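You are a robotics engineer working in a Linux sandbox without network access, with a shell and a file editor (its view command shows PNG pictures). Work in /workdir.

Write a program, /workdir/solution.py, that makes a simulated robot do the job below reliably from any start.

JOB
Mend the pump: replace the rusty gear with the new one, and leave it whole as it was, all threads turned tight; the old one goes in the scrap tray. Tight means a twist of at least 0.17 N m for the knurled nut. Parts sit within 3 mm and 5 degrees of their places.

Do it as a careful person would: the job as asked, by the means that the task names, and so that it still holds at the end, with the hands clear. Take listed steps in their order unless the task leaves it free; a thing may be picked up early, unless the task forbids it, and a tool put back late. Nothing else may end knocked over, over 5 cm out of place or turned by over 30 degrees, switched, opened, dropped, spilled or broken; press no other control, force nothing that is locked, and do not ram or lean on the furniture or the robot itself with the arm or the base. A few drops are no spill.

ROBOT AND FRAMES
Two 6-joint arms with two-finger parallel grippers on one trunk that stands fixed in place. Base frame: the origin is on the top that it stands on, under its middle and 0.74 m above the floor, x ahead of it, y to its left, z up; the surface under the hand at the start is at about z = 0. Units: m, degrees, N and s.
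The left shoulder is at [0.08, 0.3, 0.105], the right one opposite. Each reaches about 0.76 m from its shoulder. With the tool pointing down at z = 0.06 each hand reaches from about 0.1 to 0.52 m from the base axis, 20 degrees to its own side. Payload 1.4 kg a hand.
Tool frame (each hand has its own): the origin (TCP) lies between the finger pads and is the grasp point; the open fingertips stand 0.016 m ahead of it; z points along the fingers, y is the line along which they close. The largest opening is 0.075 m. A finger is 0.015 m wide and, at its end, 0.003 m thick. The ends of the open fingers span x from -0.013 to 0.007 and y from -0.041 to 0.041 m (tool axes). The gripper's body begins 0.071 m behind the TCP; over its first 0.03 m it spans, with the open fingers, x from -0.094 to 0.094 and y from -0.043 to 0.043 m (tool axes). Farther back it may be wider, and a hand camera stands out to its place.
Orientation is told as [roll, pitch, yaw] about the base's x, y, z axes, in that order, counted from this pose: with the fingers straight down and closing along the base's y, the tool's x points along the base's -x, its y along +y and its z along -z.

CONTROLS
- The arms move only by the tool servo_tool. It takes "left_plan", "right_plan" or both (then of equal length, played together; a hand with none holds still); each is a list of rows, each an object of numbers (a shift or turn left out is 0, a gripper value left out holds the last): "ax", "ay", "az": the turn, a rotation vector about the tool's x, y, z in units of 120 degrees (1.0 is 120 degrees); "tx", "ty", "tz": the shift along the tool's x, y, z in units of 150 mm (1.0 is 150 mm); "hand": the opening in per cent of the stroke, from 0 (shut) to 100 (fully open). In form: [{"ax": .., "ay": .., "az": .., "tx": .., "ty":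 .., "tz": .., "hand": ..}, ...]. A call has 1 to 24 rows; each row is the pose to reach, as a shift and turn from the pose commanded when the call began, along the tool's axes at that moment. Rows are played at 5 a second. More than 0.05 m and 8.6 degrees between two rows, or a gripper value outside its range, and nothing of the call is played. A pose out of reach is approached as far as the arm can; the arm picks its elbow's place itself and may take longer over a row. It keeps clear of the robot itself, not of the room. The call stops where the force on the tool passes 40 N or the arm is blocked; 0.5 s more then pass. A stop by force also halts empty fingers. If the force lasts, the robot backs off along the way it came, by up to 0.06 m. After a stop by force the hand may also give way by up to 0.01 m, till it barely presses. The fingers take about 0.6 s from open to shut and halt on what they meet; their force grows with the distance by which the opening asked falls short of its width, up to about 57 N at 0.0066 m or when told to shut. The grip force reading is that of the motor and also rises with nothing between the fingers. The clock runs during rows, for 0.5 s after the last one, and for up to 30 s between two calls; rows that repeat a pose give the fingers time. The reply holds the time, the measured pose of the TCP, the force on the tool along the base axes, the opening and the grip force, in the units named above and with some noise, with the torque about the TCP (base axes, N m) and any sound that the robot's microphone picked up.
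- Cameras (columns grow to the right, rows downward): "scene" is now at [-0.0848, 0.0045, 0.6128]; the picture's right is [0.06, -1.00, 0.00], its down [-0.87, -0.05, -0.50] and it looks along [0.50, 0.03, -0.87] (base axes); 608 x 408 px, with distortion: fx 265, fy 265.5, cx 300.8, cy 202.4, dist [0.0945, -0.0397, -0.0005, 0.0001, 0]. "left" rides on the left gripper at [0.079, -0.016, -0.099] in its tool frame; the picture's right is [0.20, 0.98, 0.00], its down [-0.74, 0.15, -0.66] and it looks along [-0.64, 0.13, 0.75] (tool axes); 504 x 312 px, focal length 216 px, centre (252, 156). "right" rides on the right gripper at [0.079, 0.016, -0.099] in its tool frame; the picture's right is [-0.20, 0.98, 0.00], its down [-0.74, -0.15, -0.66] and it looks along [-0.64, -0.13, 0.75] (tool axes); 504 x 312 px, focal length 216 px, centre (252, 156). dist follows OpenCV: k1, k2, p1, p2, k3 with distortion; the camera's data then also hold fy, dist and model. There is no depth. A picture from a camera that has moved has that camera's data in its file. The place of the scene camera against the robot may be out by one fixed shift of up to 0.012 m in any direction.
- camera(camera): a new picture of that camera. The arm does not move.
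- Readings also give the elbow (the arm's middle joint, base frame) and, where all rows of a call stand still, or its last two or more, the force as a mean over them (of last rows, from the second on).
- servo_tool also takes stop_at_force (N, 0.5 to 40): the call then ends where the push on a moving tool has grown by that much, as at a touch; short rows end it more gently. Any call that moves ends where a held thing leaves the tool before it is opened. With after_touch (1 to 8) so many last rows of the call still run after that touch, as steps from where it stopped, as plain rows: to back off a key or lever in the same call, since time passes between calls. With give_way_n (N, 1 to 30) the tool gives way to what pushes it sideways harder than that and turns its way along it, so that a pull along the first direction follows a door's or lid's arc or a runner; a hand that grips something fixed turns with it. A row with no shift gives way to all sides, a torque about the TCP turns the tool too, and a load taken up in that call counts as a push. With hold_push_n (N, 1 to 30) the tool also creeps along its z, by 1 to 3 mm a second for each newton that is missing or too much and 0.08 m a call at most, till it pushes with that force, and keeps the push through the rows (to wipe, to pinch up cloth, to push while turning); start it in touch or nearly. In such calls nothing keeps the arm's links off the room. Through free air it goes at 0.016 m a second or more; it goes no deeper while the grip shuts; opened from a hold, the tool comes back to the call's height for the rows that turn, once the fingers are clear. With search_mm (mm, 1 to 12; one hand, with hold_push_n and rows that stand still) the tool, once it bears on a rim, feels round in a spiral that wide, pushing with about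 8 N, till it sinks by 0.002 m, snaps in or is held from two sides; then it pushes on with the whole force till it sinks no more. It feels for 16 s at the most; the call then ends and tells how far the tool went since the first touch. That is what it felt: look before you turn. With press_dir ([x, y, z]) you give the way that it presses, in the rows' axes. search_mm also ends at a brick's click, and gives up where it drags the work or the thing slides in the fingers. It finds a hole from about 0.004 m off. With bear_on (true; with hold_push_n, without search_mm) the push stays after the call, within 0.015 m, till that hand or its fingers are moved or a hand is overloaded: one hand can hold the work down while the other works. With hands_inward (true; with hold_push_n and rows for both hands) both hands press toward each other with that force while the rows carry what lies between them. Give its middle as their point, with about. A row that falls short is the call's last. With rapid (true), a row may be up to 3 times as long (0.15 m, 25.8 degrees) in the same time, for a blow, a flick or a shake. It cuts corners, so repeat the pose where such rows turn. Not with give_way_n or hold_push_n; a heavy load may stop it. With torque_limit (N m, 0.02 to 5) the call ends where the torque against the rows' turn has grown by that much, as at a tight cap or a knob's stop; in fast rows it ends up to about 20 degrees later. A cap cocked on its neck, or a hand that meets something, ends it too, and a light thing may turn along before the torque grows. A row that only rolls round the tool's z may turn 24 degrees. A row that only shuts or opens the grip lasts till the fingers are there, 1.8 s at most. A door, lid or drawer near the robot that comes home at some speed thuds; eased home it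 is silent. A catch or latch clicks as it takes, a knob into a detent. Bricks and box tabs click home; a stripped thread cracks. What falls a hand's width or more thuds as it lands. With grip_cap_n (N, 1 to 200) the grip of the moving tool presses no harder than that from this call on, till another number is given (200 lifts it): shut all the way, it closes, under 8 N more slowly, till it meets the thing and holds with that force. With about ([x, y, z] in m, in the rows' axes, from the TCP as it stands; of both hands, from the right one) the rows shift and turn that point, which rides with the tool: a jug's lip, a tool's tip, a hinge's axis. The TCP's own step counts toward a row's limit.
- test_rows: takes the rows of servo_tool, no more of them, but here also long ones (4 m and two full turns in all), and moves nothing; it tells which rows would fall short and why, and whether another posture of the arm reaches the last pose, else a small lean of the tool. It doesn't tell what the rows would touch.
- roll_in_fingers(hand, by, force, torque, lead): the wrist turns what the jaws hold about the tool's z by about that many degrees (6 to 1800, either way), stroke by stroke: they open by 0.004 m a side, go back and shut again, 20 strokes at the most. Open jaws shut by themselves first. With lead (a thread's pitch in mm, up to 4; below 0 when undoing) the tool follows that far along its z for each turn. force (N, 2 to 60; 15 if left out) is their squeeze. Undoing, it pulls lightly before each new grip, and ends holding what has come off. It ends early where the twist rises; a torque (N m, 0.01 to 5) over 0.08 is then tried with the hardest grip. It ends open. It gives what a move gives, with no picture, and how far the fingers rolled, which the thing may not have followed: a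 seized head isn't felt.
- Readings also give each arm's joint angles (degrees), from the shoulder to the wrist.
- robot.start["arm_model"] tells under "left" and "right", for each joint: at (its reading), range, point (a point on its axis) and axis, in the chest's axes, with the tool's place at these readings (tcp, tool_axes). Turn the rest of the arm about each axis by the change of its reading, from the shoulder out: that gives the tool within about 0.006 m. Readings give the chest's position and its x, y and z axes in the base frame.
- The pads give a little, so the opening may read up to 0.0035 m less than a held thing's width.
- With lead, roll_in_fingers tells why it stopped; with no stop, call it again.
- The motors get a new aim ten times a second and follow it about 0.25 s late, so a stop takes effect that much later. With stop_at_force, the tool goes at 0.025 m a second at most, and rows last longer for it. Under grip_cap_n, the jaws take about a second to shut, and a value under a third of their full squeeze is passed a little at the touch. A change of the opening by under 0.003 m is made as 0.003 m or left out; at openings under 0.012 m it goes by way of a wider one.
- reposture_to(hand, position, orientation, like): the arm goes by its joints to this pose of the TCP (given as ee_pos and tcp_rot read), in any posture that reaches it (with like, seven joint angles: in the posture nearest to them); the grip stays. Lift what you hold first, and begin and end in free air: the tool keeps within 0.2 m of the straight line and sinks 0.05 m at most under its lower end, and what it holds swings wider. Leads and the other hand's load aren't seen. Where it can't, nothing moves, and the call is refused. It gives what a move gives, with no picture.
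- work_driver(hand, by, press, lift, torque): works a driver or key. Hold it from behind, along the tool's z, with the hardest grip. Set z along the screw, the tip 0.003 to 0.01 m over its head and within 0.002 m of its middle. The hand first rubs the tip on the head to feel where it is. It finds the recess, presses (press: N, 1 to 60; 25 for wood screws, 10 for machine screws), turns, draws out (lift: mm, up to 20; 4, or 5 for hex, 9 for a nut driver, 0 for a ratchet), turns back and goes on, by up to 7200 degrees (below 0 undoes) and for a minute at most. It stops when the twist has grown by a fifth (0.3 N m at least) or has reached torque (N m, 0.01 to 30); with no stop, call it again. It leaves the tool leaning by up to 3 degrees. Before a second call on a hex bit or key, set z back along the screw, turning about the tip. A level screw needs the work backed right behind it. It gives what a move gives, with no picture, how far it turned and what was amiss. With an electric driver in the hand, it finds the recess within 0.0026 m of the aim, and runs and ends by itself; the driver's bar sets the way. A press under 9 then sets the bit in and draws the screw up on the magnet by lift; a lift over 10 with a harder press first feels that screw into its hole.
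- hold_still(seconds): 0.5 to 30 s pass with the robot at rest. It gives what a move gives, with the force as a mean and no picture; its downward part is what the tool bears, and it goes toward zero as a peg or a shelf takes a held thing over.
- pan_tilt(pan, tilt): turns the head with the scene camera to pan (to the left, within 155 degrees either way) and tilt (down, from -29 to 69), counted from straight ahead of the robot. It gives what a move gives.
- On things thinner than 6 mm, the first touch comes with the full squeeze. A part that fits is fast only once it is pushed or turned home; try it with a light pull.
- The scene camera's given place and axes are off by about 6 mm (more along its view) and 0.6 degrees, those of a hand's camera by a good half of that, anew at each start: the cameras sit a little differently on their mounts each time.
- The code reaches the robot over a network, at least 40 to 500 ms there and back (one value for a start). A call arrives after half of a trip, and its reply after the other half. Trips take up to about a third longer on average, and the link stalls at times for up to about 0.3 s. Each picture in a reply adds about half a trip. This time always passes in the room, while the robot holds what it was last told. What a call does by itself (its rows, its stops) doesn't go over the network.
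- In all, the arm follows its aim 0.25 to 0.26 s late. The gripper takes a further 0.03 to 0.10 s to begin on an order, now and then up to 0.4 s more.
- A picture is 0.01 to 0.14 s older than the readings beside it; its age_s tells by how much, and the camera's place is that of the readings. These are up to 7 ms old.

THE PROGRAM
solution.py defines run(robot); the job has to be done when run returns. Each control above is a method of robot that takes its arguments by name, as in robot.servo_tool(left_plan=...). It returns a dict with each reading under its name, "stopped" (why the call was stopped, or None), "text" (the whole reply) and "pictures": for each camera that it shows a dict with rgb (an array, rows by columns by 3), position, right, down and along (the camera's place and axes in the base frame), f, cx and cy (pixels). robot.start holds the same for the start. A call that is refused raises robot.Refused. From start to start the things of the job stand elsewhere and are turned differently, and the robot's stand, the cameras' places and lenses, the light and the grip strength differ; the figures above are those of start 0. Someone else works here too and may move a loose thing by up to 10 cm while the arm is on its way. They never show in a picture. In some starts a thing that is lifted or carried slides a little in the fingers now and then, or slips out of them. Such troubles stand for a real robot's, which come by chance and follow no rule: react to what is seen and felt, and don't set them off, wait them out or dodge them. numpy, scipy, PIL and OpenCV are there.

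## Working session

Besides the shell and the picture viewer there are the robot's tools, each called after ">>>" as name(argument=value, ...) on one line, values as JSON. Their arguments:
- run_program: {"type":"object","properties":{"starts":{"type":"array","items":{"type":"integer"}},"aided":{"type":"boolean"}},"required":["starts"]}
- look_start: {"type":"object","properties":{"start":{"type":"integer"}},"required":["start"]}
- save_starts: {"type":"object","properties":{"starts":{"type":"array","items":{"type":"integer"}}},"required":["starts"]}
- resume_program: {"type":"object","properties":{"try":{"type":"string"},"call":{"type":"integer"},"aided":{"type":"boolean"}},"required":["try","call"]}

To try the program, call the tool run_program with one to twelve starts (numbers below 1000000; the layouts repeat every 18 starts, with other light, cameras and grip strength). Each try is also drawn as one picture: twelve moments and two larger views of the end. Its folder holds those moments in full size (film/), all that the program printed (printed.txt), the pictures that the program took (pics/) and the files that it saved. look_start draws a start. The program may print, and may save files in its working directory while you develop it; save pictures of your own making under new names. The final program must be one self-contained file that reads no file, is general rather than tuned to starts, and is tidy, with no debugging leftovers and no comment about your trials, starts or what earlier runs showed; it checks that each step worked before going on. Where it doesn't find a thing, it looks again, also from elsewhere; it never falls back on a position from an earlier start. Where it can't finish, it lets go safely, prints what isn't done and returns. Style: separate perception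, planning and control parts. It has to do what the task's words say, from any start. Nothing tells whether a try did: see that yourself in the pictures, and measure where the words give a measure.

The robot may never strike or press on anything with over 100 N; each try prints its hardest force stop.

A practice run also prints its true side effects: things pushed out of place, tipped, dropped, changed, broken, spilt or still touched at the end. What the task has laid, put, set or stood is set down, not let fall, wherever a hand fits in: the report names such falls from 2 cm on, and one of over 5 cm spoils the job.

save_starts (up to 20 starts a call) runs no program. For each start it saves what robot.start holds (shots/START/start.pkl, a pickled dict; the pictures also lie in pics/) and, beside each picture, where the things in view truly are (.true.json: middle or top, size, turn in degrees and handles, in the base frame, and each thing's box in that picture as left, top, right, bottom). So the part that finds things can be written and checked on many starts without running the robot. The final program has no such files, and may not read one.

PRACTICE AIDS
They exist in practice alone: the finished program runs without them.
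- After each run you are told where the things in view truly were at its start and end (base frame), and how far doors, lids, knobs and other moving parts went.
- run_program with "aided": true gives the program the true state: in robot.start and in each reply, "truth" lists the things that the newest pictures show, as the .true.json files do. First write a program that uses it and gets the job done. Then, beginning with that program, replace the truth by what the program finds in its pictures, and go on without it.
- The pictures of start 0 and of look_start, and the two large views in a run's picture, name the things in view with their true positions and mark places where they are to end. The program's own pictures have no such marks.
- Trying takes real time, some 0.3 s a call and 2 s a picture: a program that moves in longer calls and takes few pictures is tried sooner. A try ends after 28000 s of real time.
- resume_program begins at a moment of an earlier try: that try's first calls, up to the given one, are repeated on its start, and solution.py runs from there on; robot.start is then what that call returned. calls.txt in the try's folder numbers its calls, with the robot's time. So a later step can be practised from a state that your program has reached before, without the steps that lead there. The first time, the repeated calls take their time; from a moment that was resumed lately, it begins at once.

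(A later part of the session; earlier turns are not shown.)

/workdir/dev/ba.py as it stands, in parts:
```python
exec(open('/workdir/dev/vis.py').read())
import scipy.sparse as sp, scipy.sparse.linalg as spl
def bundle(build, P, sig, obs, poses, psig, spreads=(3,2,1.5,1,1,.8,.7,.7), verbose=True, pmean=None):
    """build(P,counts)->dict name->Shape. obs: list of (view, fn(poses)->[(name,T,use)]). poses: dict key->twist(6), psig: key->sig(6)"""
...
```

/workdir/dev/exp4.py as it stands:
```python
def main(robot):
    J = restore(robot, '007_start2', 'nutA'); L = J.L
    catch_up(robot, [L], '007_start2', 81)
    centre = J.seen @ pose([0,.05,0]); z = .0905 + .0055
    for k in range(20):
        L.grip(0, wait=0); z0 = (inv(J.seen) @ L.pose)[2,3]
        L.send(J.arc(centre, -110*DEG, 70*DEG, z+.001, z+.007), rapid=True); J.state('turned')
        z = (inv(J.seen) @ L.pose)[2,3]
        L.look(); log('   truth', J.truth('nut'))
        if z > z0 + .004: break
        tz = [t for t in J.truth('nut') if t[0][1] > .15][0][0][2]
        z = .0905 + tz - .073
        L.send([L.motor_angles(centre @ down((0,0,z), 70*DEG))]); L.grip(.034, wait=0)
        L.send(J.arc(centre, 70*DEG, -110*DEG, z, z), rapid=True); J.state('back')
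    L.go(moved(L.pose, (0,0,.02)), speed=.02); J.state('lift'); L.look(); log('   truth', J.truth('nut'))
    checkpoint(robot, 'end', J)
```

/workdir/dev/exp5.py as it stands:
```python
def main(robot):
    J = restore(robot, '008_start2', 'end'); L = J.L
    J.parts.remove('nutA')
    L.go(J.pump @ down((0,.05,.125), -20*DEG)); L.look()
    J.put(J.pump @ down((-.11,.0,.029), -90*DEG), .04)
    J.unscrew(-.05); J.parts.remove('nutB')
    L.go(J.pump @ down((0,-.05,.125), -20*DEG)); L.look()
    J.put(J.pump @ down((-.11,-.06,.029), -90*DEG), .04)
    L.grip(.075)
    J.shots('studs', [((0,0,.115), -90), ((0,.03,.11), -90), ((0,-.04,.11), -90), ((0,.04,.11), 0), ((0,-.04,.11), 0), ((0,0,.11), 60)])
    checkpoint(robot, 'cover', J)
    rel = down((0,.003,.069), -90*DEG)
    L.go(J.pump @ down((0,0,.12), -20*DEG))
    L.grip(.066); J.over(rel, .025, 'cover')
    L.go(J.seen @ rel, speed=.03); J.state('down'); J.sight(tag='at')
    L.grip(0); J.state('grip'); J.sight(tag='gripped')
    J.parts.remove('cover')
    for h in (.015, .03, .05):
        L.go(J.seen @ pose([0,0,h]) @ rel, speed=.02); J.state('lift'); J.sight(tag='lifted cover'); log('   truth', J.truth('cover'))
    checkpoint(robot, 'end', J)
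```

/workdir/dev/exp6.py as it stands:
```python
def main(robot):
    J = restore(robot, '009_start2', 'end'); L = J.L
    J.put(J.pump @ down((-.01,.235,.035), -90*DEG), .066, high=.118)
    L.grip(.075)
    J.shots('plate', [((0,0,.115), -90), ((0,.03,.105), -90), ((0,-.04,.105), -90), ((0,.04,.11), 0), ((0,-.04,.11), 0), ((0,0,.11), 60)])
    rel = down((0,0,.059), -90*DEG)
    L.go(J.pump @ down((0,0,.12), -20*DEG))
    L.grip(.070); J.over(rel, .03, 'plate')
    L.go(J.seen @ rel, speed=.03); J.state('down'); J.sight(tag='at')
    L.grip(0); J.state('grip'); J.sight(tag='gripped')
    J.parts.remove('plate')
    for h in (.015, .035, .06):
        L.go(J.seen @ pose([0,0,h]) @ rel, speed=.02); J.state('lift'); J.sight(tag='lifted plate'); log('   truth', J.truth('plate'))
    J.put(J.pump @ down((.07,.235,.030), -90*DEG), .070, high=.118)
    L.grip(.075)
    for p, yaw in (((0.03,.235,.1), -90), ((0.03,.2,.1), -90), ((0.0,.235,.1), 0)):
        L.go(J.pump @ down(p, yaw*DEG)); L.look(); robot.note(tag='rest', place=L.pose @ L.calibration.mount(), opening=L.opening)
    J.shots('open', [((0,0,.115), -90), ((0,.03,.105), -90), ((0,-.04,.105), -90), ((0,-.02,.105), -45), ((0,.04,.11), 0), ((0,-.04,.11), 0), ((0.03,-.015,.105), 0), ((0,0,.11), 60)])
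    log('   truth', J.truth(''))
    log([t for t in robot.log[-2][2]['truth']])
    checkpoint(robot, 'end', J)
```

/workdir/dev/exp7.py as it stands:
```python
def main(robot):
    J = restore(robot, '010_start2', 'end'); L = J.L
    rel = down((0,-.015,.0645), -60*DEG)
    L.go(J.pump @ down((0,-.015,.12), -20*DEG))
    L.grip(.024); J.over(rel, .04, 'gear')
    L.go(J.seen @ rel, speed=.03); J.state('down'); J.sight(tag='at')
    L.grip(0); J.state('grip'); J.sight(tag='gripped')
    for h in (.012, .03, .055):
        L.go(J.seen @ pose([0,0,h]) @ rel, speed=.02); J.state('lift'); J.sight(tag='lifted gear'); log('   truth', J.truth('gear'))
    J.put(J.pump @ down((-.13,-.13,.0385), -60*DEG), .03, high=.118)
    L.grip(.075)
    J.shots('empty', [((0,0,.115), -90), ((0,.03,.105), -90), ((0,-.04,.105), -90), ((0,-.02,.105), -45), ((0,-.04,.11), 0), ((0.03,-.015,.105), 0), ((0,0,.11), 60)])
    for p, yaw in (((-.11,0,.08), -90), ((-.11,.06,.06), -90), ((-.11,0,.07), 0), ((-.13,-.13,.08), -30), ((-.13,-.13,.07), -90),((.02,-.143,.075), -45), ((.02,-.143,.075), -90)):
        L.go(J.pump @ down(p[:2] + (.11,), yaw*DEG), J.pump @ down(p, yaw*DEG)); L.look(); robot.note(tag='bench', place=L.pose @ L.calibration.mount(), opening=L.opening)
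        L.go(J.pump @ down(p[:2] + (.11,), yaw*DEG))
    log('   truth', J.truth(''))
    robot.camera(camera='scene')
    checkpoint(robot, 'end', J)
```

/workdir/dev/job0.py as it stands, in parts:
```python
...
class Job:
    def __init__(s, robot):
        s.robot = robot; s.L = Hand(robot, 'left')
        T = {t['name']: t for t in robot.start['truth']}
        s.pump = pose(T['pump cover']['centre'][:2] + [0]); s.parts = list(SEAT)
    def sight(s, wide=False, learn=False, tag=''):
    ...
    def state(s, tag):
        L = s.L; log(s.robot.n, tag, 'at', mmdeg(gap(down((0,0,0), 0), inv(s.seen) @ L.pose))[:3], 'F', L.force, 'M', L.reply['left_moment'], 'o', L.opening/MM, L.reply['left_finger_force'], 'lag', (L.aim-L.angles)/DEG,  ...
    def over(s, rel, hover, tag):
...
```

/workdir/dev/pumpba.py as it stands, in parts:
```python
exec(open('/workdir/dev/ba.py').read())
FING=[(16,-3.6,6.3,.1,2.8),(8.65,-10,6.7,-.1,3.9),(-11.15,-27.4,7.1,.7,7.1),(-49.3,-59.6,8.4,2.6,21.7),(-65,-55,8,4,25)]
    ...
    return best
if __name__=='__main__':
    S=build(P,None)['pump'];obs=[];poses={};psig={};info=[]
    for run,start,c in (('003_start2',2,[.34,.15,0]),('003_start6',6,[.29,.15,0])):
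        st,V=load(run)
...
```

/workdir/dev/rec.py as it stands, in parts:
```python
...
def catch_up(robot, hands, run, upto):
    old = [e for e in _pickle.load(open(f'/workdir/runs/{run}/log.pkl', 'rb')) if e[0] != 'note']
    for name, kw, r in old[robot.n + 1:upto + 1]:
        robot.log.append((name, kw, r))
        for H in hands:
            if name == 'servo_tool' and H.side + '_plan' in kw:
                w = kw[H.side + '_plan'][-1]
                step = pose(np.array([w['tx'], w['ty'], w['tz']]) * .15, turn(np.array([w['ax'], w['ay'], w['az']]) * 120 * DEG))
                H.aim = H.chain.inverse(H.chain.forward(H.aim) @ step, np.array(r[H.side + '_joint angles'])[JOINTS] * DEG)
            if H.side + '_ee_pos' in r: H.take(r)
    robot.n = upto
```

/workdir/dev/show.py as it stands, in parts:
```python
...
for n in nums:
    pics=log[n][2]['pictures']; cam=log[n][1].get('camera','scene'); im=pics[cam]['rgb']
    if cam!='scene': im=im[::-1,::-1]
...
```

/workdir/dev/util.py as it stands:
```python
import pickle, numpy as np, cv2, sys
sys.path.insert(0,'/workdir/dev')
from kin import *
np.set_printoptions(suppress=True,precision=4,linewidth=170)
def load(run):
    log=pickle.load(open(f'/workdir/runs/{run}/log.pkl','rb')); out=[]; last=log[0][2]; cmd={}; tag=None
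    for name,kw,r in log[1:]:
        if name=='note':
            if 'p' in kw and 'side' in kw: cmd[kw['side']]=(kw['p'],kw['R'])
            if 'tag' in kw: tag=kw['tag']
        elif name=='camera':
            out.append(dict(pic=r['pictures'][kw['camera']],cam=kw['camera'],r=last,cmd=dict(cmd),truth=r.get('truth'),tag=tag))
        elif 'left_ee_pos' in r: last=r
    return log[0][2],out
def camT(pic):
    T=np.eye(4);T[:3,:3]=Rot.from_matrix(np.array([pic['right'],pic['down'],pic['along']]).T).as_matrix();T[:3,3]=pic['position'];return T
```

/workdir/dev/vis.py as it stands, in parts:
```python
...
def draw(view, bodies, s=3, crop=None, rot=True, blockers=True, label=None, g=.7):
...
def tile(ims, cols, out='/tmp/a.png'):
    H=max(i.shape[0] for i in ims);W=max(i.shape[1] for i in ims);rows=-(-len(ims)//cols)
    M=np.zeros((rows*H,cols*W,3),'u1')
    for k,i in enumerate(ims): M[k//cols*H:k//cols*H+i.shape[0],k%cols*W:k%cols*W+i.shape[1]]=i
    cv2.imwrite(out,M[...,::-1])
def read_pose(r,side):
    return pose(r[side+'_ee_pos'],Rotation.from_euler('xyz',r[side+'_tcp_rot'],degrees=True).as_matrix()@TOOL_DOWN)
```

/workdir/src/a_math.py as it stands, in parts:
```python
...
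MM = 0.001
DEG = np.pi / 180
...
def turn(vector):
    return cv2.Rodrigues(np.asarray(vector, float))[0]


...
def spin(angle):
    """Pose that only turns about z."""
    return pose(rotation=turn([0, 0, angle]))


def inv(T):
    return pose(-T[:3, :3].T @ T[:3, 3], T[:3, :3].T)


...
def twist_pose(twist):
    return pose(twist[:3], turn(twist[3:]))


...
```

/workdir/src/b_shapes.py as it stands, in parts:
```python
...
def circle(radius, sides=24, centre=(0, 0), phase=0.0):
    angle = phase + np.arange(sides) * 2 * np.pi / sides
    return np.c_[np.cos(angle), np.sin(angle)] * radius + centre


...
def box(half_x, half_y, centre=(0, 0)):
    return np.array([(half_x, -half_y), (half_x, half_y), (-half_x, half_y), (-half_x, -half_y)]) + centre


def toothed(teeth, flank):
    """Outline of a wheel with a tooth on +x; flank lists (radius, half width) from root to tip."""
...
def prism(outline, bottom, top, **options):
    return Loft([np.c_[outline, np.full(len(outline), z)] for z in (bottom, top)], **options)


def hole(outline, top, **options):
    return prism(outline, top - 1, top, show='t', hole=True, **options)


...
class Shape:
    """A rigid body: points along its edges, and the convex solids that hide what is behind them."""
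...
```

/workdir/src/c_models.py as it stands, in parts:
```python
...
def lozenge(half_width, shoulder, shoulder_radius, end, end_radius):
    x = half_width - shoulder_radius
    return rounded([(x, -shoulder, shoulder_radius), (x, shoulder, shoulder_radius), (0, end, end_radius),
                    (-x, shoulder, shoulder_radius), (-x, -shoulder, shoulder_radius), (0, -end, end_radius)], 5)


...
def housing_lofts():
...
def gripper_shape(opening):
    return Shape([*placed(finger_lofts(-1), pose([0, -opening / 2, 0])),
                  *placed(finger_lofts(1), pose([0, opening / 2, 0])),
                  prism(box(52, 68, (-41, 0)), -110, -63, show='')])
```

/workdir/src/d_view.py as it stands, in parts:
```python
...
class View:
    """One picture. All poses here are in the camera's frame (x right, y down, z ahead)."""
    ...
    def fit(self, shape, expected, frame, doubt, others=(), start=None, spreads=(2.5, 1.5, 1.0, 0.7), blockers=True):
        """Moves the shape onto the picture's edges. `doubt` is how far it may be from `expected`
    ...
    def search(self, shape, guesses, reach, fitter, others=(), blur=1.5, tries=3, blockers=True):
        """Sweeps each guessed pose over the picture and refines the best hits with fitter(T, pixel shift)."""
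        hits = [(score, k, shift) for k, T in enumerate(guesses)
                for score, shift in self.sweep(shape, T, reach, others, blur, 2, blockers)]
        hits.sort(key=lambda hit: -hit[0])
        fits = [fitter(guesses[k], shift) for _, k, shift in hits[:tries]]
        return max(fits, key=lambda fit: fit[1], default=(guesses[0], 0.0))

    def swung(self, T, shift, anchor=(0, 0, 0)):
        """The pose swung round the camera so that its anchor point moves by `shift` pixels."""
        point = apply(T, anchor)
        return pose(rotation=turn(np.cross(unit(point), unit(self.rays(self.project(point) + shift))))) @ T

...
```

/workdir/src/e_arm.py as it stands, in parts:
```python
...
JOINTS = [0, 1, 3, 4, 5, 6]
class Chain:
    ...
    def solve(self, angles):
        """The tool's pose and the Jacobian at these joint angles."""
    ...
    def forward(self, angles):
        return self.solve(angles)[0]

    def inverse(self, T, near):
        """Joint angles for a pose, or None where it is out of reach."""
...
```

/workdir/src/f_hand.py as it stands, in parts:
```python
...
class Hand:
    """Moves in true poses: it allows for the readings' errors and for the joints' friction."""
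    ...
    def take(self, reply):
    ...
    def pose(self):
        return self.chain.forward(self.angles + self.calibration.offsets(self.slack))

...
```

View /tmp/a.png

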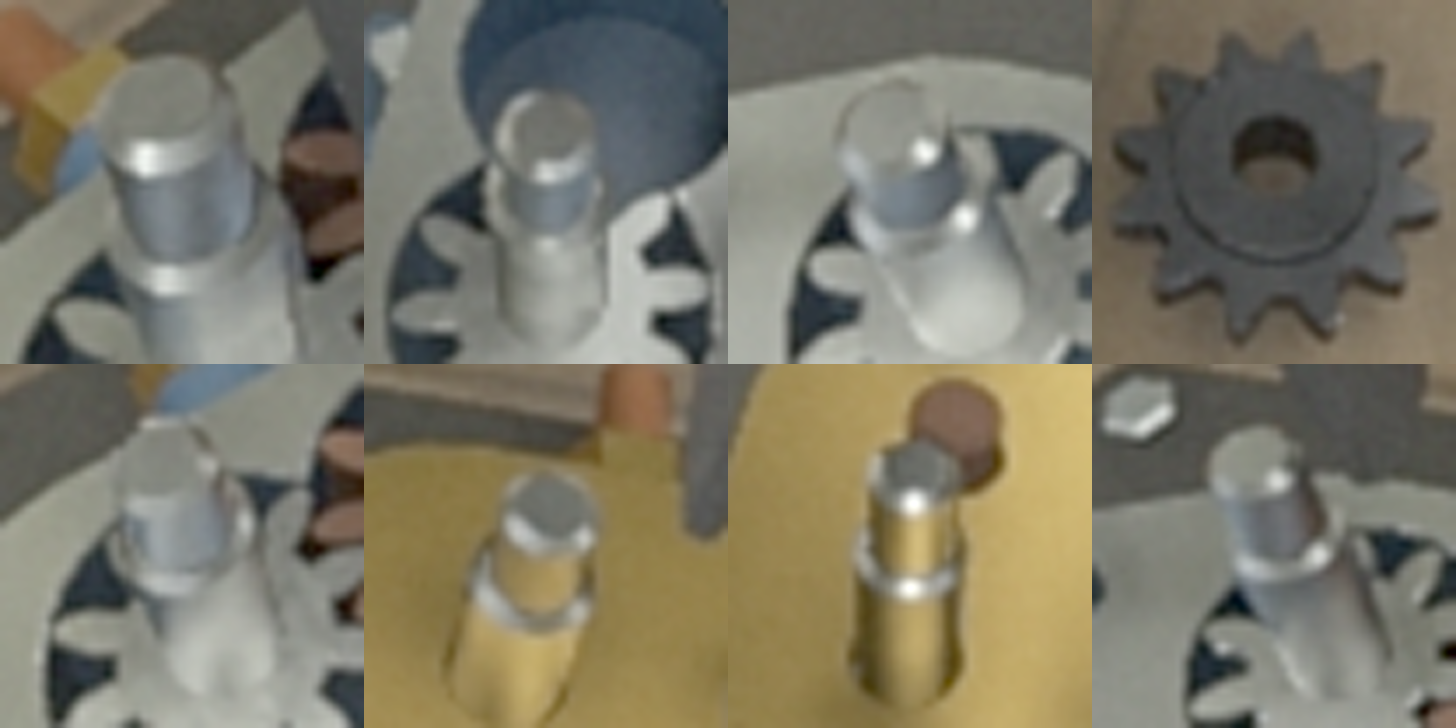

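```bash
cd /workdir
cat > dev/partsba.py <<'E'
exec(open('/workdir/dev/ba.py').read())
def entries(run):
    log=pickle.load(open(f'/workdir/runs/{run}/log.pkl','rb')); n=-1; out={}; last=None
    for name,kw,r in log:
        if name=='note':
            if n in out: out[n].update(kw)
            continue
        n+=1
        if name=='camera' and kw['camera']!='scene': out[n]=dict(pic=r['pictures'][kw['camera']],r=last,truth=r.get('truth'))
        elif 'left_ee_pos' in r: last=r
    return out
E={}
for run in ('009_start2','010_start2','011_start2'): E.update(entries(run))
TOOL=E[194]['tool']
def mk(n):
    v=View(E[n]['pic']); v.blockers=[(gripper_shape(E[n]['r']['left_opening']),TOOL)]; return v
P=dict(cav=18.7,stud=4,studz=70,sh1=6,sh1z=74,sh2=5,sh2z=85,sh3=4,gz=20,stub=6,stubz=35,r0=11.3,w0=2.0,w1=2.2,r2=18,w2=.7,
 w=25,ys=22.8,rs=18.3,ye=51,re=12.5,top=46,pw=28,pys=25.4,prs=7.2,pye=50.8,pre=12.7,ph1=4.8,ph2=6.6,pt=5,ct=10,ch1=4.8,ch2=6.6,b1=11.7,b1z=22,b2=9,b2z=15.6,
 ribx=75,riby=36,ribw=4,restz=8,rx=80,ry=55)
P={k:float(v) for k,v in P.items()}
def eight(r):
    a=np.linspace(-1,1,25)*(np.pi-np.arccos(15/r)); half=np.c_[-r*np.sin(a),15+r*np.cos(a)][:-1]
    return np.vstack([half,-half])
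def gear(g,long=False):
    fl=[(g.r0,g.w0),(15,g.w1),(g.r2,g.w2)]; t=toothed(10,fl)
    L=[prism(t,0,g.gz,hides=False,show='t'),prism(circle(g.r0,10,phase=np.pi/10),0,g.gz,show='')]+[prism(t[6*k:6*k+6],0,g.gz,show='') for k in range(10)]
    if long: return L+[prism(circle(g.sh1),g.gz,g.sh1z-26),prism(circle(g.sh2),g.sh1z-26,g.sh2z-26,show='ts')]
    return L+[prism(circle(g.stub),g.gz,g.stubz)]
def build(P,c):
    g=type('G',(),P); B=lozenge(g.w,g.ys,g.rs,g.ye,g.re)
    H=housing_lofts(); H[10]=prism(B,6.8,g.top,show='tbs')
    H+=[hole(eight(g.cav),g.top)]+[prism(circle(g.stud,16,(0,y)),g.top,g.studz) for y in (50,-50)]
    pl=[prism(lozenge(g.pw,g.pys,g.prs,g.pye,g.pre),0,g.pt)]+[hole(circle(r,20,(0,s*y)),g.pt) for r,y in ((g.ph1,50),(g.ph2,15)) for s in (1,-1)]
    co=[prism(B,0,g.ct),prism(circle(g.b1,24,(0,15)),g.ct,g.b1z),prism(circle(g.b2,24,(0,-15)),g.ct,g.b2z),hole(circle(g.ch2,20,(0,15)),g.b1z)]+[hole(circle(g.ch1,20,(0,y)),g.ct) for y in (50,-50)]
    re=[prism(box(g.rx,g.ry),0,g.restz)]+[prism(box(g.ribx,g.ribw,(0,s*g.riby)),g.restz,17) for s in (1,-1)]
    D=dict(housing=H,plate=pl,cover=co,gear=gear(g),drive=gear(g,True),rest=re)
    return {k:Shape(v,c and c[k]) for k,v in D.items()}
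SEAT=dict(housing=np.eye(4),plate=pose([0,0,.046]),cover=pose([0,0,.051]),drive=pose([0,.015,.026])@spin(-90*DEG),gear=pose([0,-.015,.026])@spin(-72*DEG))
obs=[];poses={};psig={};ids=[]
def add_pump(n,parts):
    v=mk(n);T=E[n]['T'];poses[n]=np.zeros(6);psig[n]=np.r_[[.003]*3,[.02]*3];ids.append(n)
    obs.append((v,lambda p:[(k,T@twist_pose(p[n])@SEAT[k],1) for k in parts],[n]))
for n in range(194,205,2): add_pump(n,['housing','plate','cover','drive'])
for n in range(234,245,2): add_pump(n,['housing','plate','drive','gear'])
for n in range(280,295,2): add_pump(n,['housing','drive','gear'])
for n in range(324,337,2): add_pump(n,['housing','drive'])
S=build(P,None)
NAME={'plate':'brass wear plate','cover':'pump cover','rest':'ribbed rest','gear':'rusty gear'}
def add_loose(n,parts):
    v=mk(n); place=E[n].get('place'); Ts={}
    if place is None: place=E[n-0]['r'] and read_pose(E[n]['r'],'left')@inv(TOOL)
    for k in parts:
        t=[t for t in E[n]['truth'] if t['name']==NAME[k]][0]
        W=pose(t['centre'][:2]+[t['foot_top_z'][0]])@spin((t['yaw']+(0 if k=='gear' else 90))*DEG); exp=inv(place)@W
        T,sc=v.search(S[k],[spin(a*DEG)@exp for a in (-2,0,2)],14,lambda T,d:v.fit(S[k],exp,np.eye(4),np.r_[[.002]*3,[.03]*3],start=v.swung(T,d)),[(S[j],U) for j,U in Ts.items()])
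        Ts[k]=T;poses[n,k]=np.zeros(6);psig[n,k]=np.r_[[.003]*3,[.03]*3]
    ids.append(n);obs.append((v,lambda p:[(k,T@twist_pose(p[n,k]),1) for k,T in Ts.items()],[(n,k) for k in parts]))
for n in (224,226,229,231): add_loose(n,['cover','rest'])
for n in (262,264): add_loose(n,['plate'])
for n in (269,271,274,276,278): add_loose(n,['plate','cover','rest'])
for n in (314,319,348,351): add_loose(n,['gear'])
if __name__=='__main__':
    sig={k:1. for k in P}; sig.update(studz=3,ribx=6,riby=5,ribw=2,restz=4,rx=.3,ry=.3,top=.2,pt=.2,ct=.2,gz=.2)
    P,poses,sc=bundle(build,P,sig,obs,poses,psig,(3,3,2,2,1.5,1.5,1,1,.7,.7),False)
    print(dict(zip(ids,np.round(sc,2).tolist())));S=build(P,None);pickle.dump((P,poses),open('/tmp/parts.pkl','wb'))
    tile([draw(obs[ids.index(n)][0],[(S[k],T) for k,T,_ in obs[ids.index(n)][1](poses)],3,c) for n,c in ((286,(110,150,350,300)),(240,(170,150,410,300)),(278,(130,140,370,290)),(348,(130,140,370,290)))],2)
E
time python3 dev/partsba.py
```

```text
cav=18.17(0.03) stud=3.47(0.04) studz=73.20(0.15) sh1=5.90(0.06) sh1z=76.07(0.26) sh2=4.64(0.06) sh2z=84.11(0.17) sh3=4.00(1.00) gz=19.88(0.19) stub=5.87(0.08) stubz=32.90(0.23) r0=11.33(0.28) w0=2.41(0.23) w1=2.26(0.19) r2=17.71(0.37) w2=0.88(0.32) w=25.17(0.03) ys=22.58(0.23) rs=18.97(0.93) ye=50.42(0.12) re=13.05(0.08) top=45.63(0.09) pw=28.22(0.05) pys=24.80(0.28) prs=7.67(0.95) pye=50.23(0.18) pre=13.31(0.13) ph1=4.52(0.07) ph2=6.15(0.07) pt=4.39(0.12) ct=9.58(0.11) ch1=4.32(0.06) ch2=5.95(0.06) b1=11.88(0.04) b1z=21.42(0.18) b2=8.96(0.06) b2z=15.45(0.20) ribx=76.06(0.26) riby=32.26(0.12) ribw=3.81(0.04) restz=6.71(0.22) rx=80.20(0.22) ry=55.19(0.16)
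{194: 0.58, 196: 0.54, 198: 0.58, 200: 0.58, 202: 0.57, 204: 0.59, 234: 0.66, 236: 0.61, 238: 0.61, 240: 0.62, 242: 0.58, 244: 0.68, 280: 0.66, 282: 0.64, 284: 0.63, 286: 0.65, 288: 0.66, 290: 0.61, 292: 0.7, 294: 0.67, 324: 0.66, 326: 0.63, 328: 0.65, 330: 0.66, 332: 0.62, 334: 0.72, 336: 0.68, 224: 0.55, 226: 0.58, 229: 0.54, 231: 0.63, 262: 0.65, 264: 0.67, 269: 0.6, 271: 0.65, 274: 0.63, 276: 0.68, 278: 0.57, 314: 0.51, 319: 0.5, 348: 0.51, 351: 0.47}
real	0m14.965s
user	0m18.998s
sys	0m0.409s
```

View /tmp/a.png

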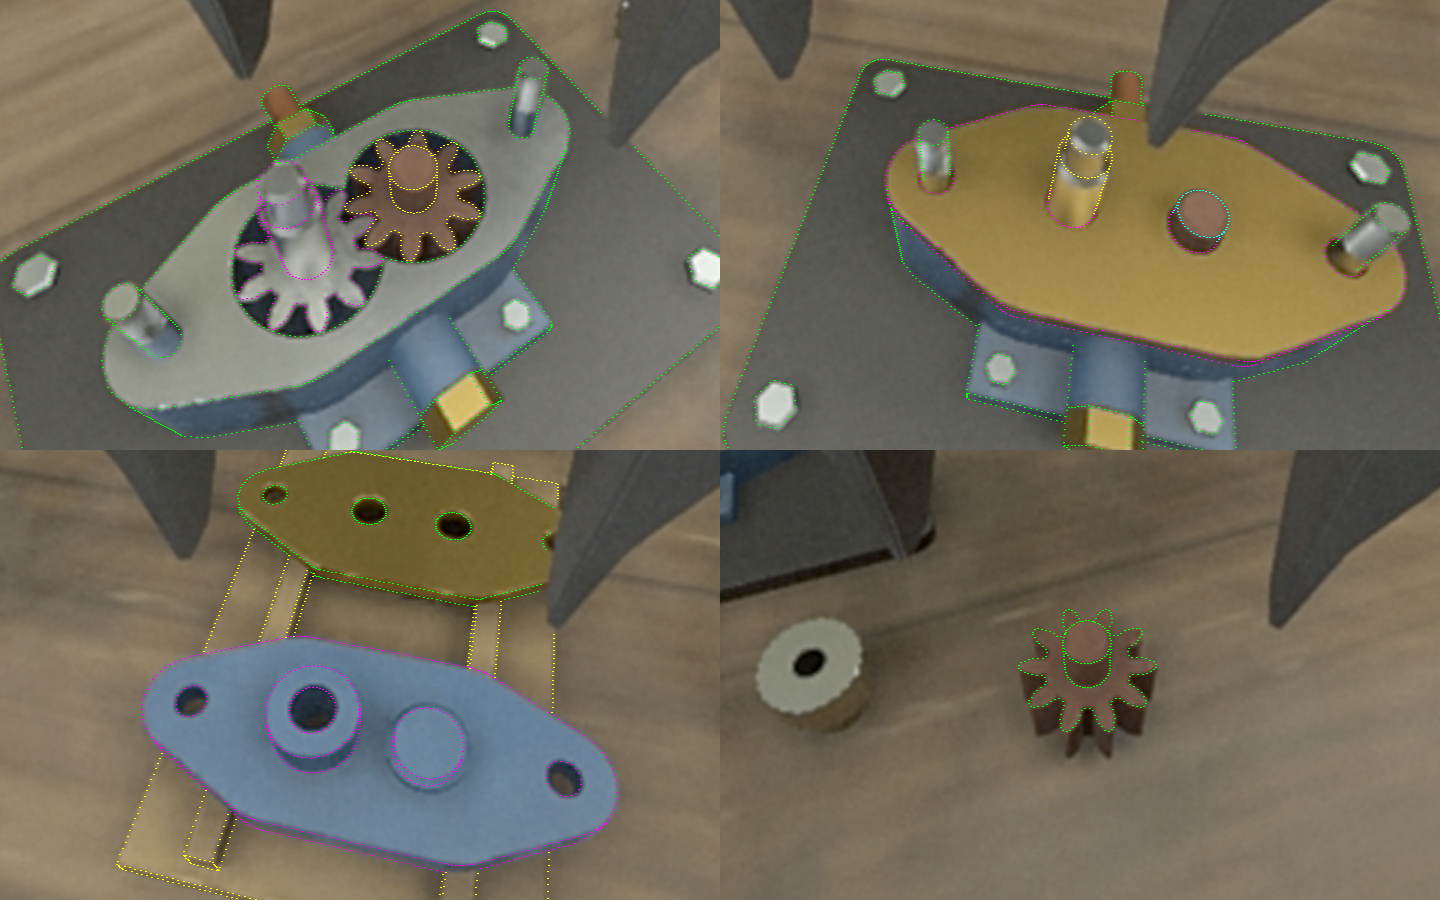

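```bash
cd /workdir && cat > dev/stiff.py <<'E'
exec(open('/workdir/dev/vis.py').read())
def calls(run): return [e for e in pickle.load(open(f'/workdir/runs/{run}/log.pkl','rb')) if e[0]!='note']
def joined(runs):
    out={}
    for run in runs:
        for n,e in enumerate(calls(run)):
            if e[0]!='skipped' and n not in out: out[n]=e
    return [out[n] for n in sorted(out)]
class Fake:
    def __init__(s,st): s.start=st
def replay(log,side='left'):
    H=Hand(Fake(log[0][2]),side); rows=[]
    for n,(name,kw,r) in enumerate(log[1:],1):
        if name=='servo_tool' and side+'_plan' in kw:
            w=kw[side+'_plan'][-1]
            step=pose(np.array([w['tx'],w['ty'],w['tz']])*.15,turn(np.array([w['ax'],w['ay'],w['az']])*120*DEG))
            H.aim=H.chain.inverse(H.chain.forward(H.aim)@step,np.array(r[side+'_joint angles'])[JOINTS]*DEG)
            H.take(r); T,J=H.chain.solve(H.angles)
            rows.append((n,H.aim-H.angles,J.T@np.r_[r[side+'_force'],r[side+'_moment']],r,H.angles,J))
            if r['stopped']: break
    return rows
if __name__=='__main__':
  for runs in (['007_start2','008_start2','009_start2','010_start2','011_start2'],['005_start2'],['003_start6']):
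    R=replay(joined(runs)); lag=np.array([r[1] for r in R]); tau=np.array([r[2] for r in R]); print(runs,len(R))
    for j in range(6):
        A=np.c_[lag[:,j],np.ones(len(R))]; c=np.linalg.lstsq(A,-tau[:,j],rcond=None)[0]
        print(j,'K',c.round(3),'res',np.std(A@c+tau[:,j]).round(3),'tau sd',tau[:,j].std().round(3),'lag sd',(lag[:,j].std()/DEG).round(2))
  R=replay(joined(['005_start2']))
  for r in R[14:26]: print(r[0],(r[1]/DEG).round(2),(-r[2]).round(2),r[3]['left_force'],r[3].get('left_mean force'))
E
python3 dev/stiff.py
```

```text
['007_start2', '008_start2', '009_start2', '010_start2', '011_start2'] 241
0 K [27.22  -0.065] res 0.211 tau sd 0.242 lag sd 0.25
1 K [9.953 0.134] res 0.636 tau sd 0.648 lag sd 0.71
2 K [83.817  0.197] res 0.814 tau sd 1.177 lag sd 0.58
3 K [-15.754   0.32 ] res 0.744 tau sd 0.762 lag sd 0.6
4 K [ 3.823 -0.006] res 0.15 tau sd 0.151 lag sd 0.34
5 K [-4.27   0.032] res 0.114 tau sd 0.12 lag sd 0.51
['005_start2'] 26
0 K [28.965  0.127] res 0.254 tau sd 0.288 lag sd 0.27
1 K [51.561 -0.65 ] res 1.207 tau sd 1.37 lag sd 0.72
2 K [70.068 -0.163] res 1.155 tau sd 1.95 lag sd 1.29
3 K [-9.881 -0.174] res 0.785 tau sd 0.825 lag sd 1.47
4 K [-6.969  0.048] res 0.18 tau sd 0.183 lag sd 0.29
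5 K [ 0.487 -0.038] res 0.151 tau sd 0.151 lag sd 0.35
['003_start6'] 67
0 K [35.633 -0.048] res 0.157 tau sd 0.242 lag sd 0.3
1 K [-27.071  -0.038] res 0.269 tau sd 0.362 lag sd 0.51
2 K [105.226   0.285] res 0.516 tau sd 1.089 lag sd 0.52
3 K [-43.549   0.142] res 0.649 tau sd 0.693 lag sd 0.32
4 K [ 2.427 -0.019] res 0.157 tau sd 0.158 lag sd 0.46
5 K [6.31  0.008] res 0.085 tau sd 0.095 lag sd 0.4
21 [ 0.29  0.54  0.48 -0.4   0.15 -0.18] [ 0.03  1.    0.58 -0.27 -0.04 -0.11] [-0.8, 0.2, 3.5] [-0.14, -0.01, 2.62]
23 [-0.12  0.13 -0.56  0.46 -0.18  0.15] [-0.08 -0.33 -0.36 -0.05  0.08 -0.01] [-0.5, 0.0, -1.2] None
24 [-0.06  0.07 -1.15  0.95 -0.16  0.18] [ 0.11 -1.03 -1.3  -0.34  0.1  -0.08] [-1.6, 1.1, -3.6] None
25 [-0.06 -0.02 -1.67  1.45 -0.14  0.17] [ 0.15 -1.74 -2.67 -0.96  0.17 -0.18] [-4.4, 2.7, -6.2] None
26 [-0.07 -0.13 -2.21  1.99 -0.15  0.16] [ 0.24 -2.69 -4.06 -1.41  0.26 -0.26] [-6.5, 4.1, -9.6] None
27 [-0.27 -0.8  -2.04  1.94 -0.11  0.11] [ 0.29 -1.97 -1.77  0.17 -0.    0.05] [-0.4, 1.5, -7.6] None
28 [-0.23 -0.87 -2.64  2.57 -0.06  0.13] [ 0.3  -2.91 -3.27 -0.33  0.12 -0.07] [-3.2, 2.9, -11.2] None
29 [-0.03 -1.02 -3.12  3.04 -0.03  0.12] [ 0.65 -3.93 -5.23 -1.33  0.14 -0.24] [-6.8, 5.8, -14.5] None
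30 [-0.03 -1.31 -3.41  3.34  0.05  0.12] [ 0.17 -4.34 -5.34 -1.14  0.45 -0.28] [-7.0, 4.1, -15.8] None
31 [-0.15 -0.25 -0.6   1.04  0.58  0.37] [ 0.04 -0.4  -0.46 -0.01  0.08  0.06] [-0.4, 0.6, -1.8] None
33 [-0.02  0.46  0.55 -0.52  0.6   0.17] [ 0.23  0.17  0.21 -0.13 -0.23  0.07] [0.8, 1.1, 1.5] None
35 [-0.37  2.06  2.64 -4.43  0.57 -0.53] [ 0.16 -0.01 -0.25 -0.26 -0.08 -0.02] [-0.4, 1.1, 0.5] None
```

```bash
cd /workdir && cat > /tmp/s2.py <<'E'
exec(open('/workdir/dev/stiff.py').read().split("if __name__")[0])
for runs in (['007_start2','008_start2','009_start2','010_start2','011_start2'],['006_start2'],['003_start6']):
    R=replay(joined(runs)[:58] if '006' in runs[0] else joined(runs))
    R=[r for r in R if r[3]['left_finger_force']<5 and np.abs(r[1]).max()<1.3*DEG]
    lag=np.array([r[1] for r in R]); tau=-np.array([r[2] for r in R]); print(runs,len(R))
    A=np.c_[lag,np.ones(len(R))]; C=np.linalg.lstsq(A,tau,rcond=None)[0]
    print(C.T.round(1)); print('res',(A@C-tau).std(0).round(3),'sd',tau.std(0).round(3))
    W=np.array([np.r_[r[3]['left_force'],r[3]['left_moment']] for r in R]); e=np.array([r[5]@r[1] for r in R])
    A=np.c_[e[:,:3]/MM,e[:,3:]/DEG,np.ones(len(R))]; C=np.linalg.lstsq(A,-W,rcond=None)[0]
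    print(C.T.round(2)); print('res',(A@C+W).std(0).round(3),'sd',W.std(0).round(3))
E
python3 /tmp/s2.py
```

```text
['007_start2', '008_start2', '009_start2', '010_start2', '011_start2'] 145
[[ 28.7   2.6  -0.4   5.8  -0.6   3.6  -0.1]
 [  0.8  12.4  49.3   1.    4.3  -1.8  -0. ]
 [ -0.2 -27.   88.2   5.3  11.1  -8.6  -0.1]
 [  3.7 -39.   38.2   5.3   7.7  -5.4  -0.1]
 [-21.4  -0.6  -5.1  -3.    7.    0.7   0. ]
 [ 10.   -2.7   3.8   1.4  -3.2  -2.6  -0. ]]
res [0.211 0.288 0.706 0.475 0.12  0.105] sd [0.258 0.516 1.2   0.787 0.156 0.123]
[[ 1.16 -0.52  0.44  1.33  5.34  0.28  0.75]
 [-0.47  0.71 -0.27 -1.51 -2.6  -0.63 -0.2 ]
 [ 0.57 -0.41  0.69  0.86  2.75  0.26  0.19]
 [ 0.   -0.01  0.01  0.06  0.    0.01  0.  ]
 [ 0.01 -0.01  0.02  0.02  0.09  0.01 -0.  ]
 [-0.01 -0.01  0.    0.02 -0.01  0.08 -0.01]]
res [1.873 1.352 1.142 0.038 0.035 0.032] sd [3.034 1.986 1.96  0.042 0.05  0.05 ]
['006_start2'] 57
[[  -2.8  -11.   -11.1   -7.7   29.2   17.9   -0.2]
 [  56.5   23.9   60.9   36.2  -15.   -50.4    0.1]
 [ 124.1   -0.3  102.5   78.1  -51.4 -116.     0.3]
 [  69.3  -22.8   41.3   42.5  -38.5  -61.3    0.2]
 [  -8.7    6.5   -9.6   -9.   -12.     5.5    0.1]
 [   6.4   -6.5    8.    10.3    2.1   -7.3    0. ]]
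res [0.177 0.252 0.657 0.436 0.108 0.082] sd [0.317 0.386 1.151 0.763 0.138 0.111]
[[ 1.09 -1.    0.04  1.13  0.88  5.07 -0.59]
 [-0.49  0.64 -0.07 -2.46  1.53 -3.6   0.96]
 [ 0.73 -0.52  0.38  0.61 -0.3   4.14 -0.58]
 [ 0.01 -0.01 -0.    0.08 -0.05  0.05 -0.01]
 [ 0.   -0.02  0.02 -0.03  0.04  0.07 -0.02]
 [-0.    0.01  0.01  0.07 -0.04  0.05 -0.02]]
res [1.682 1.099 1.031 0.026 0.029 0.029] sd [2.805 2.262 1.693 0.054 0.033 0.047]
['003_start6'] 67
[[ 33.2  -0.5   4.9   3.2  -2.    2.   -0.1]
 [  3.3   4.7  38.1   5.4  -2.1  -3.6   0. ]
 [  7.8 -39.6  76.5  10.3  -2.1 -10.4   0.2]
 [  1.6 -42.2  34.9   9.4  -1.1  -4.2   0.1]
 [-22.8   0.3  -1.5  -3.7   4.5  -1.4   0. ]
 [  7.    0.7  -2.9  -0.2   1.6   3.4   0. ]]
res [0.151 0.216 0.472 0.257 0.098 0.075] sd [0.242 0.362 1.089 0.693 0.158 0.095]
[[ 1.12 -0.38  0.38  1.52  3.88  0.06 -0.27]
 [-0.31  0.7  -0.18 -2.31 -1.41 -0.41  0.31]
 [ 0.57 -0.29  0.5   0.91  1.89  0.4  -0.25]
 [ 0.   -0.    0.    0.09 -0.03 -0.   -0.  ]
 [-0.    0.    0.02  0.    0.11  0.01 -0.01]
 [-0.01 -0.02 -0.    0.06 -0.03  0.09 -0.  ]]
res [1.018 0.774 1.022 0.025 0.026 0.027] sd [2.725 1.611 1.701 0.044 0.052 0.051]
```

```bash
cd /workdir && cat > /tmp/s2.py <<'E'
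exec(open('/workdir/dev/stiff.py').read().split("if __name__")[0])
for runs in (['007_start2','008_start2','009_start2','010_start2','011_start2'],['005_start2'],['006_start2'],['003_start6']):
    R=replay(joined(runs)[:58] if '006' in runs[0] else joined(runs))
    R=[r for r in R if r[0] not in (117,187,317) and not r[3]['stopped']]
    A=np.vstack([-(np.linalg.inv(r[5]).T*r[1])[:3] for r in R]); b=np.concatenate([r[3]['left_force'] for r in R])
    K=np.linalg.lstsq(A,b,rcond=None)[0]; print(runs[0],'K',K.round(1),'res',(A@K-b).reshape(-1,3).std(0).round(2),b.reshape(-1,3).std(0).round(2))
    Am=np.vstack([-(np.linalg.inv(r[5]).T*r[1])[3:] for r in R]); bm=np.concatenate([r[3]['left_moment'] for r in R])
    Km=np.linalg.lstsq(Am,bm,rcond=None)[0]; print('   Km',Km.round(1),'res',(Am@Km-bm).reshape(-1,3).std(0).round(3),bm.reshape(-1,3).std(0).round(3))
    if '005' in runs[0] or '007' in runs[0]:
        for k,r in enumerate(R):
            if np.abs(r[1]).max()>1.7*DEG: print(r[0],(r[1]/DEG).round(2),(A@K).reshape(-1,3)[k].round(1),r[3]['left_force'],(Am@K).reshape(-1,3)[k].round(2),r[3]['left_moment'])
E
python3 /tmp/s2.py
```

```text
007_start2 K [ 30.9  34.2  34.3  20.7 491.   -1.8] res [1.86 1.15 1.17] [2.85 1.86 2.43]
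   Km [ 4.8 -3.4  3.4 -1.   2.6  4.1] res [0.068 0.109 0.036] [0.075 0.116 0.054]
22 [ 0.31  1.5   1.18 -2.2   0.6  -0.03] [-0.8  1.5  7.4] [-1.4, 0.7, 9.2] [-4.15  3.6  -0.01] [-0.18, -0.12, -0.02]
23 [ 0.17  1.5   1.3  -3.72  1.48 -0.05] [-2.   0.  10.1] [-2.5, 0.2, 10.9] [-9.6   8.51  0.26] [-0.12, -0.06, -0.03]
83 [-0.15 -1.82 -0.13  0.16  0.11  1.38] [ 3.5 -1.2 -1. ] [3.1, -1.1, -2.8] [-0.7   1.01 -0.09] [-0.1, -0.38, -0.06]
115 [ 0.26  1.11  1.39 -2.    0.67  0.63] [ 0.8 -0.4  6.3] [2.2, -2.7, 8.4] [-3.39  5.02  0.08] [0.01, 0.13, -0.04]
175 [-0.13 -1.81  0.12  0.21  0.75  1.5 ] [ 3.6 -2.7 -0.4] [3.4, -3.2, -0.4] [-5.11  3.89 -0.03] [-0.18, -0.34, -0.07]
219 [ 0.45 -1.83 -0.89  0.92  0.61  0.32] [ 1.3 -0.2 -3.6] [3.3, -1.2, -4.6] [-4.21  3.    0.11] [0.03, -0.04, -0.04]
221 [-0.14 -1.77 -0.99  0.83  0.85  0.44] [ 0.4 -0.9 -3.6] [-0.3, -0.1, -5.7] [-5.84  4.01  0.11] [-0.05, -0.05, -0.01]
225 [ 0.23  0.55  1.29 -2.28  0.19  0.15] [2.1 0.6 5.9] [-0.3, 0.1, 5.8] [-2.09  1.1   0.15] [-0.25, -0.05, -0.06]
265 [ 0.03  0.19  1.71 -2.42 -0.44 -0.39] [6.  0.8 5.9] [3.6, 0.9, 7.0] [3.18 2.65 0.23] [-0.19, -0.07, -0.07]
315 [-0.27  0.86  1.45 -1.81  0.47 -0.15] [ 1.3 -3.4  5.2] [0.2, -4.1, 7.9] [-0.76  4.13  0.01] [0.0, 0.04, 0.06]
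005_start2 K [ 16.8  64.4  36.4  29.8 218.6  25.4] res [1.85 1.02 1.09] [3.5  2.48 5.16]
   Km [1.6 0.3 0.8 5.8 7.9 2.2] res [0.059 0.048 0.037] [0.04  0.171 0.049]
26 [-0.07 -0.13 -2.21  1.99 -0.15  0.16] [-5.8  4.1 -8.9] [-6.5, 4.1, -9.6] [-0.62 -2.61 -0.39] [0.01, -0.25, -0.04]
27 [-0.27 -0.8  -2.04  1.94 -0.11  0.11] [-3.2  2.1 -8.8] [-0.4, 1.5, -7.6] [-0.26 -1.85 -0.23] [-0.02, -0.29, -0.08]
28 [-0.23 -0.87 -2.64  2.57 -0.06  0.13] [ -4.7   3.1 -11.3] [-3.2, 2.9, -11.2] [-0.74 -2.37 -0.32] [-0.03, -0.46, -0.08]
29 [-0.03 -1.02 -3.12  3.04 -0.03  0.12] [ -5.5   3.9 -13.4] [-6.8, 5.8, -14.5] [-1.02 -2.72 -0.36] [0.0, -0.48, -0.07]
30 [-0.03 -1.31 -3.41  3.34  0.05  0.12] [ -5.4   3.8 -14.8] [-7.0, 4.1, -15.8] [-1.28 -2.64 -0.34] [0.01, -0.44, -0.04]
006_start2 K [26.4 50.1 27.9  5.6 70.2 13.2] res [1.84 1.19 1.18] [2.81 2.26 1.69]
   Km [-2.8  0.8  0.1  2.9  4.2  5.2] res [0.027 0.032 0.031] [0.054 0.033 0.047]
003_start6 K [33.6 47.2 33.6 -2.8 24.5  8.3] res [1.04 0.74 1.01] [2.72 1.61 1.7 ]
   Km [-2.9  0.1 -0.3  4.2  6.2  5.1] res [0.03 0.03 0.03] [0.044 0.052 0.051]
```

```bash
cd /workdir && python3 - <<'E'
import pickle,cv2,numpy as np
ims=[]
for n in (0,1,3,4,5,6,7,8,9,12,13,15):
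    s=pickle.load(open(f'shots/{n}/start.pkl','rb')); im=s['pictures']['scene']['rgb'][60:290,110:500]
    im=cv2.resize(im,None,fx=1.3,fy=1.3,interpolation=cv2.INTER_CUBIC); cv2.putText(im,str(n),(4,16),cv2.FONT_HERSHEY_SIMPLEX,.55,(255,255,0),1,cv2.LINE_AA); ims.append(im)
cv2.imwrite('/tmp/a.png',np.vstack([np.hstack(ims[k:k+3]) for k in range(0,12,3)])[...,::-1])
E
```

```text
(no output)
```

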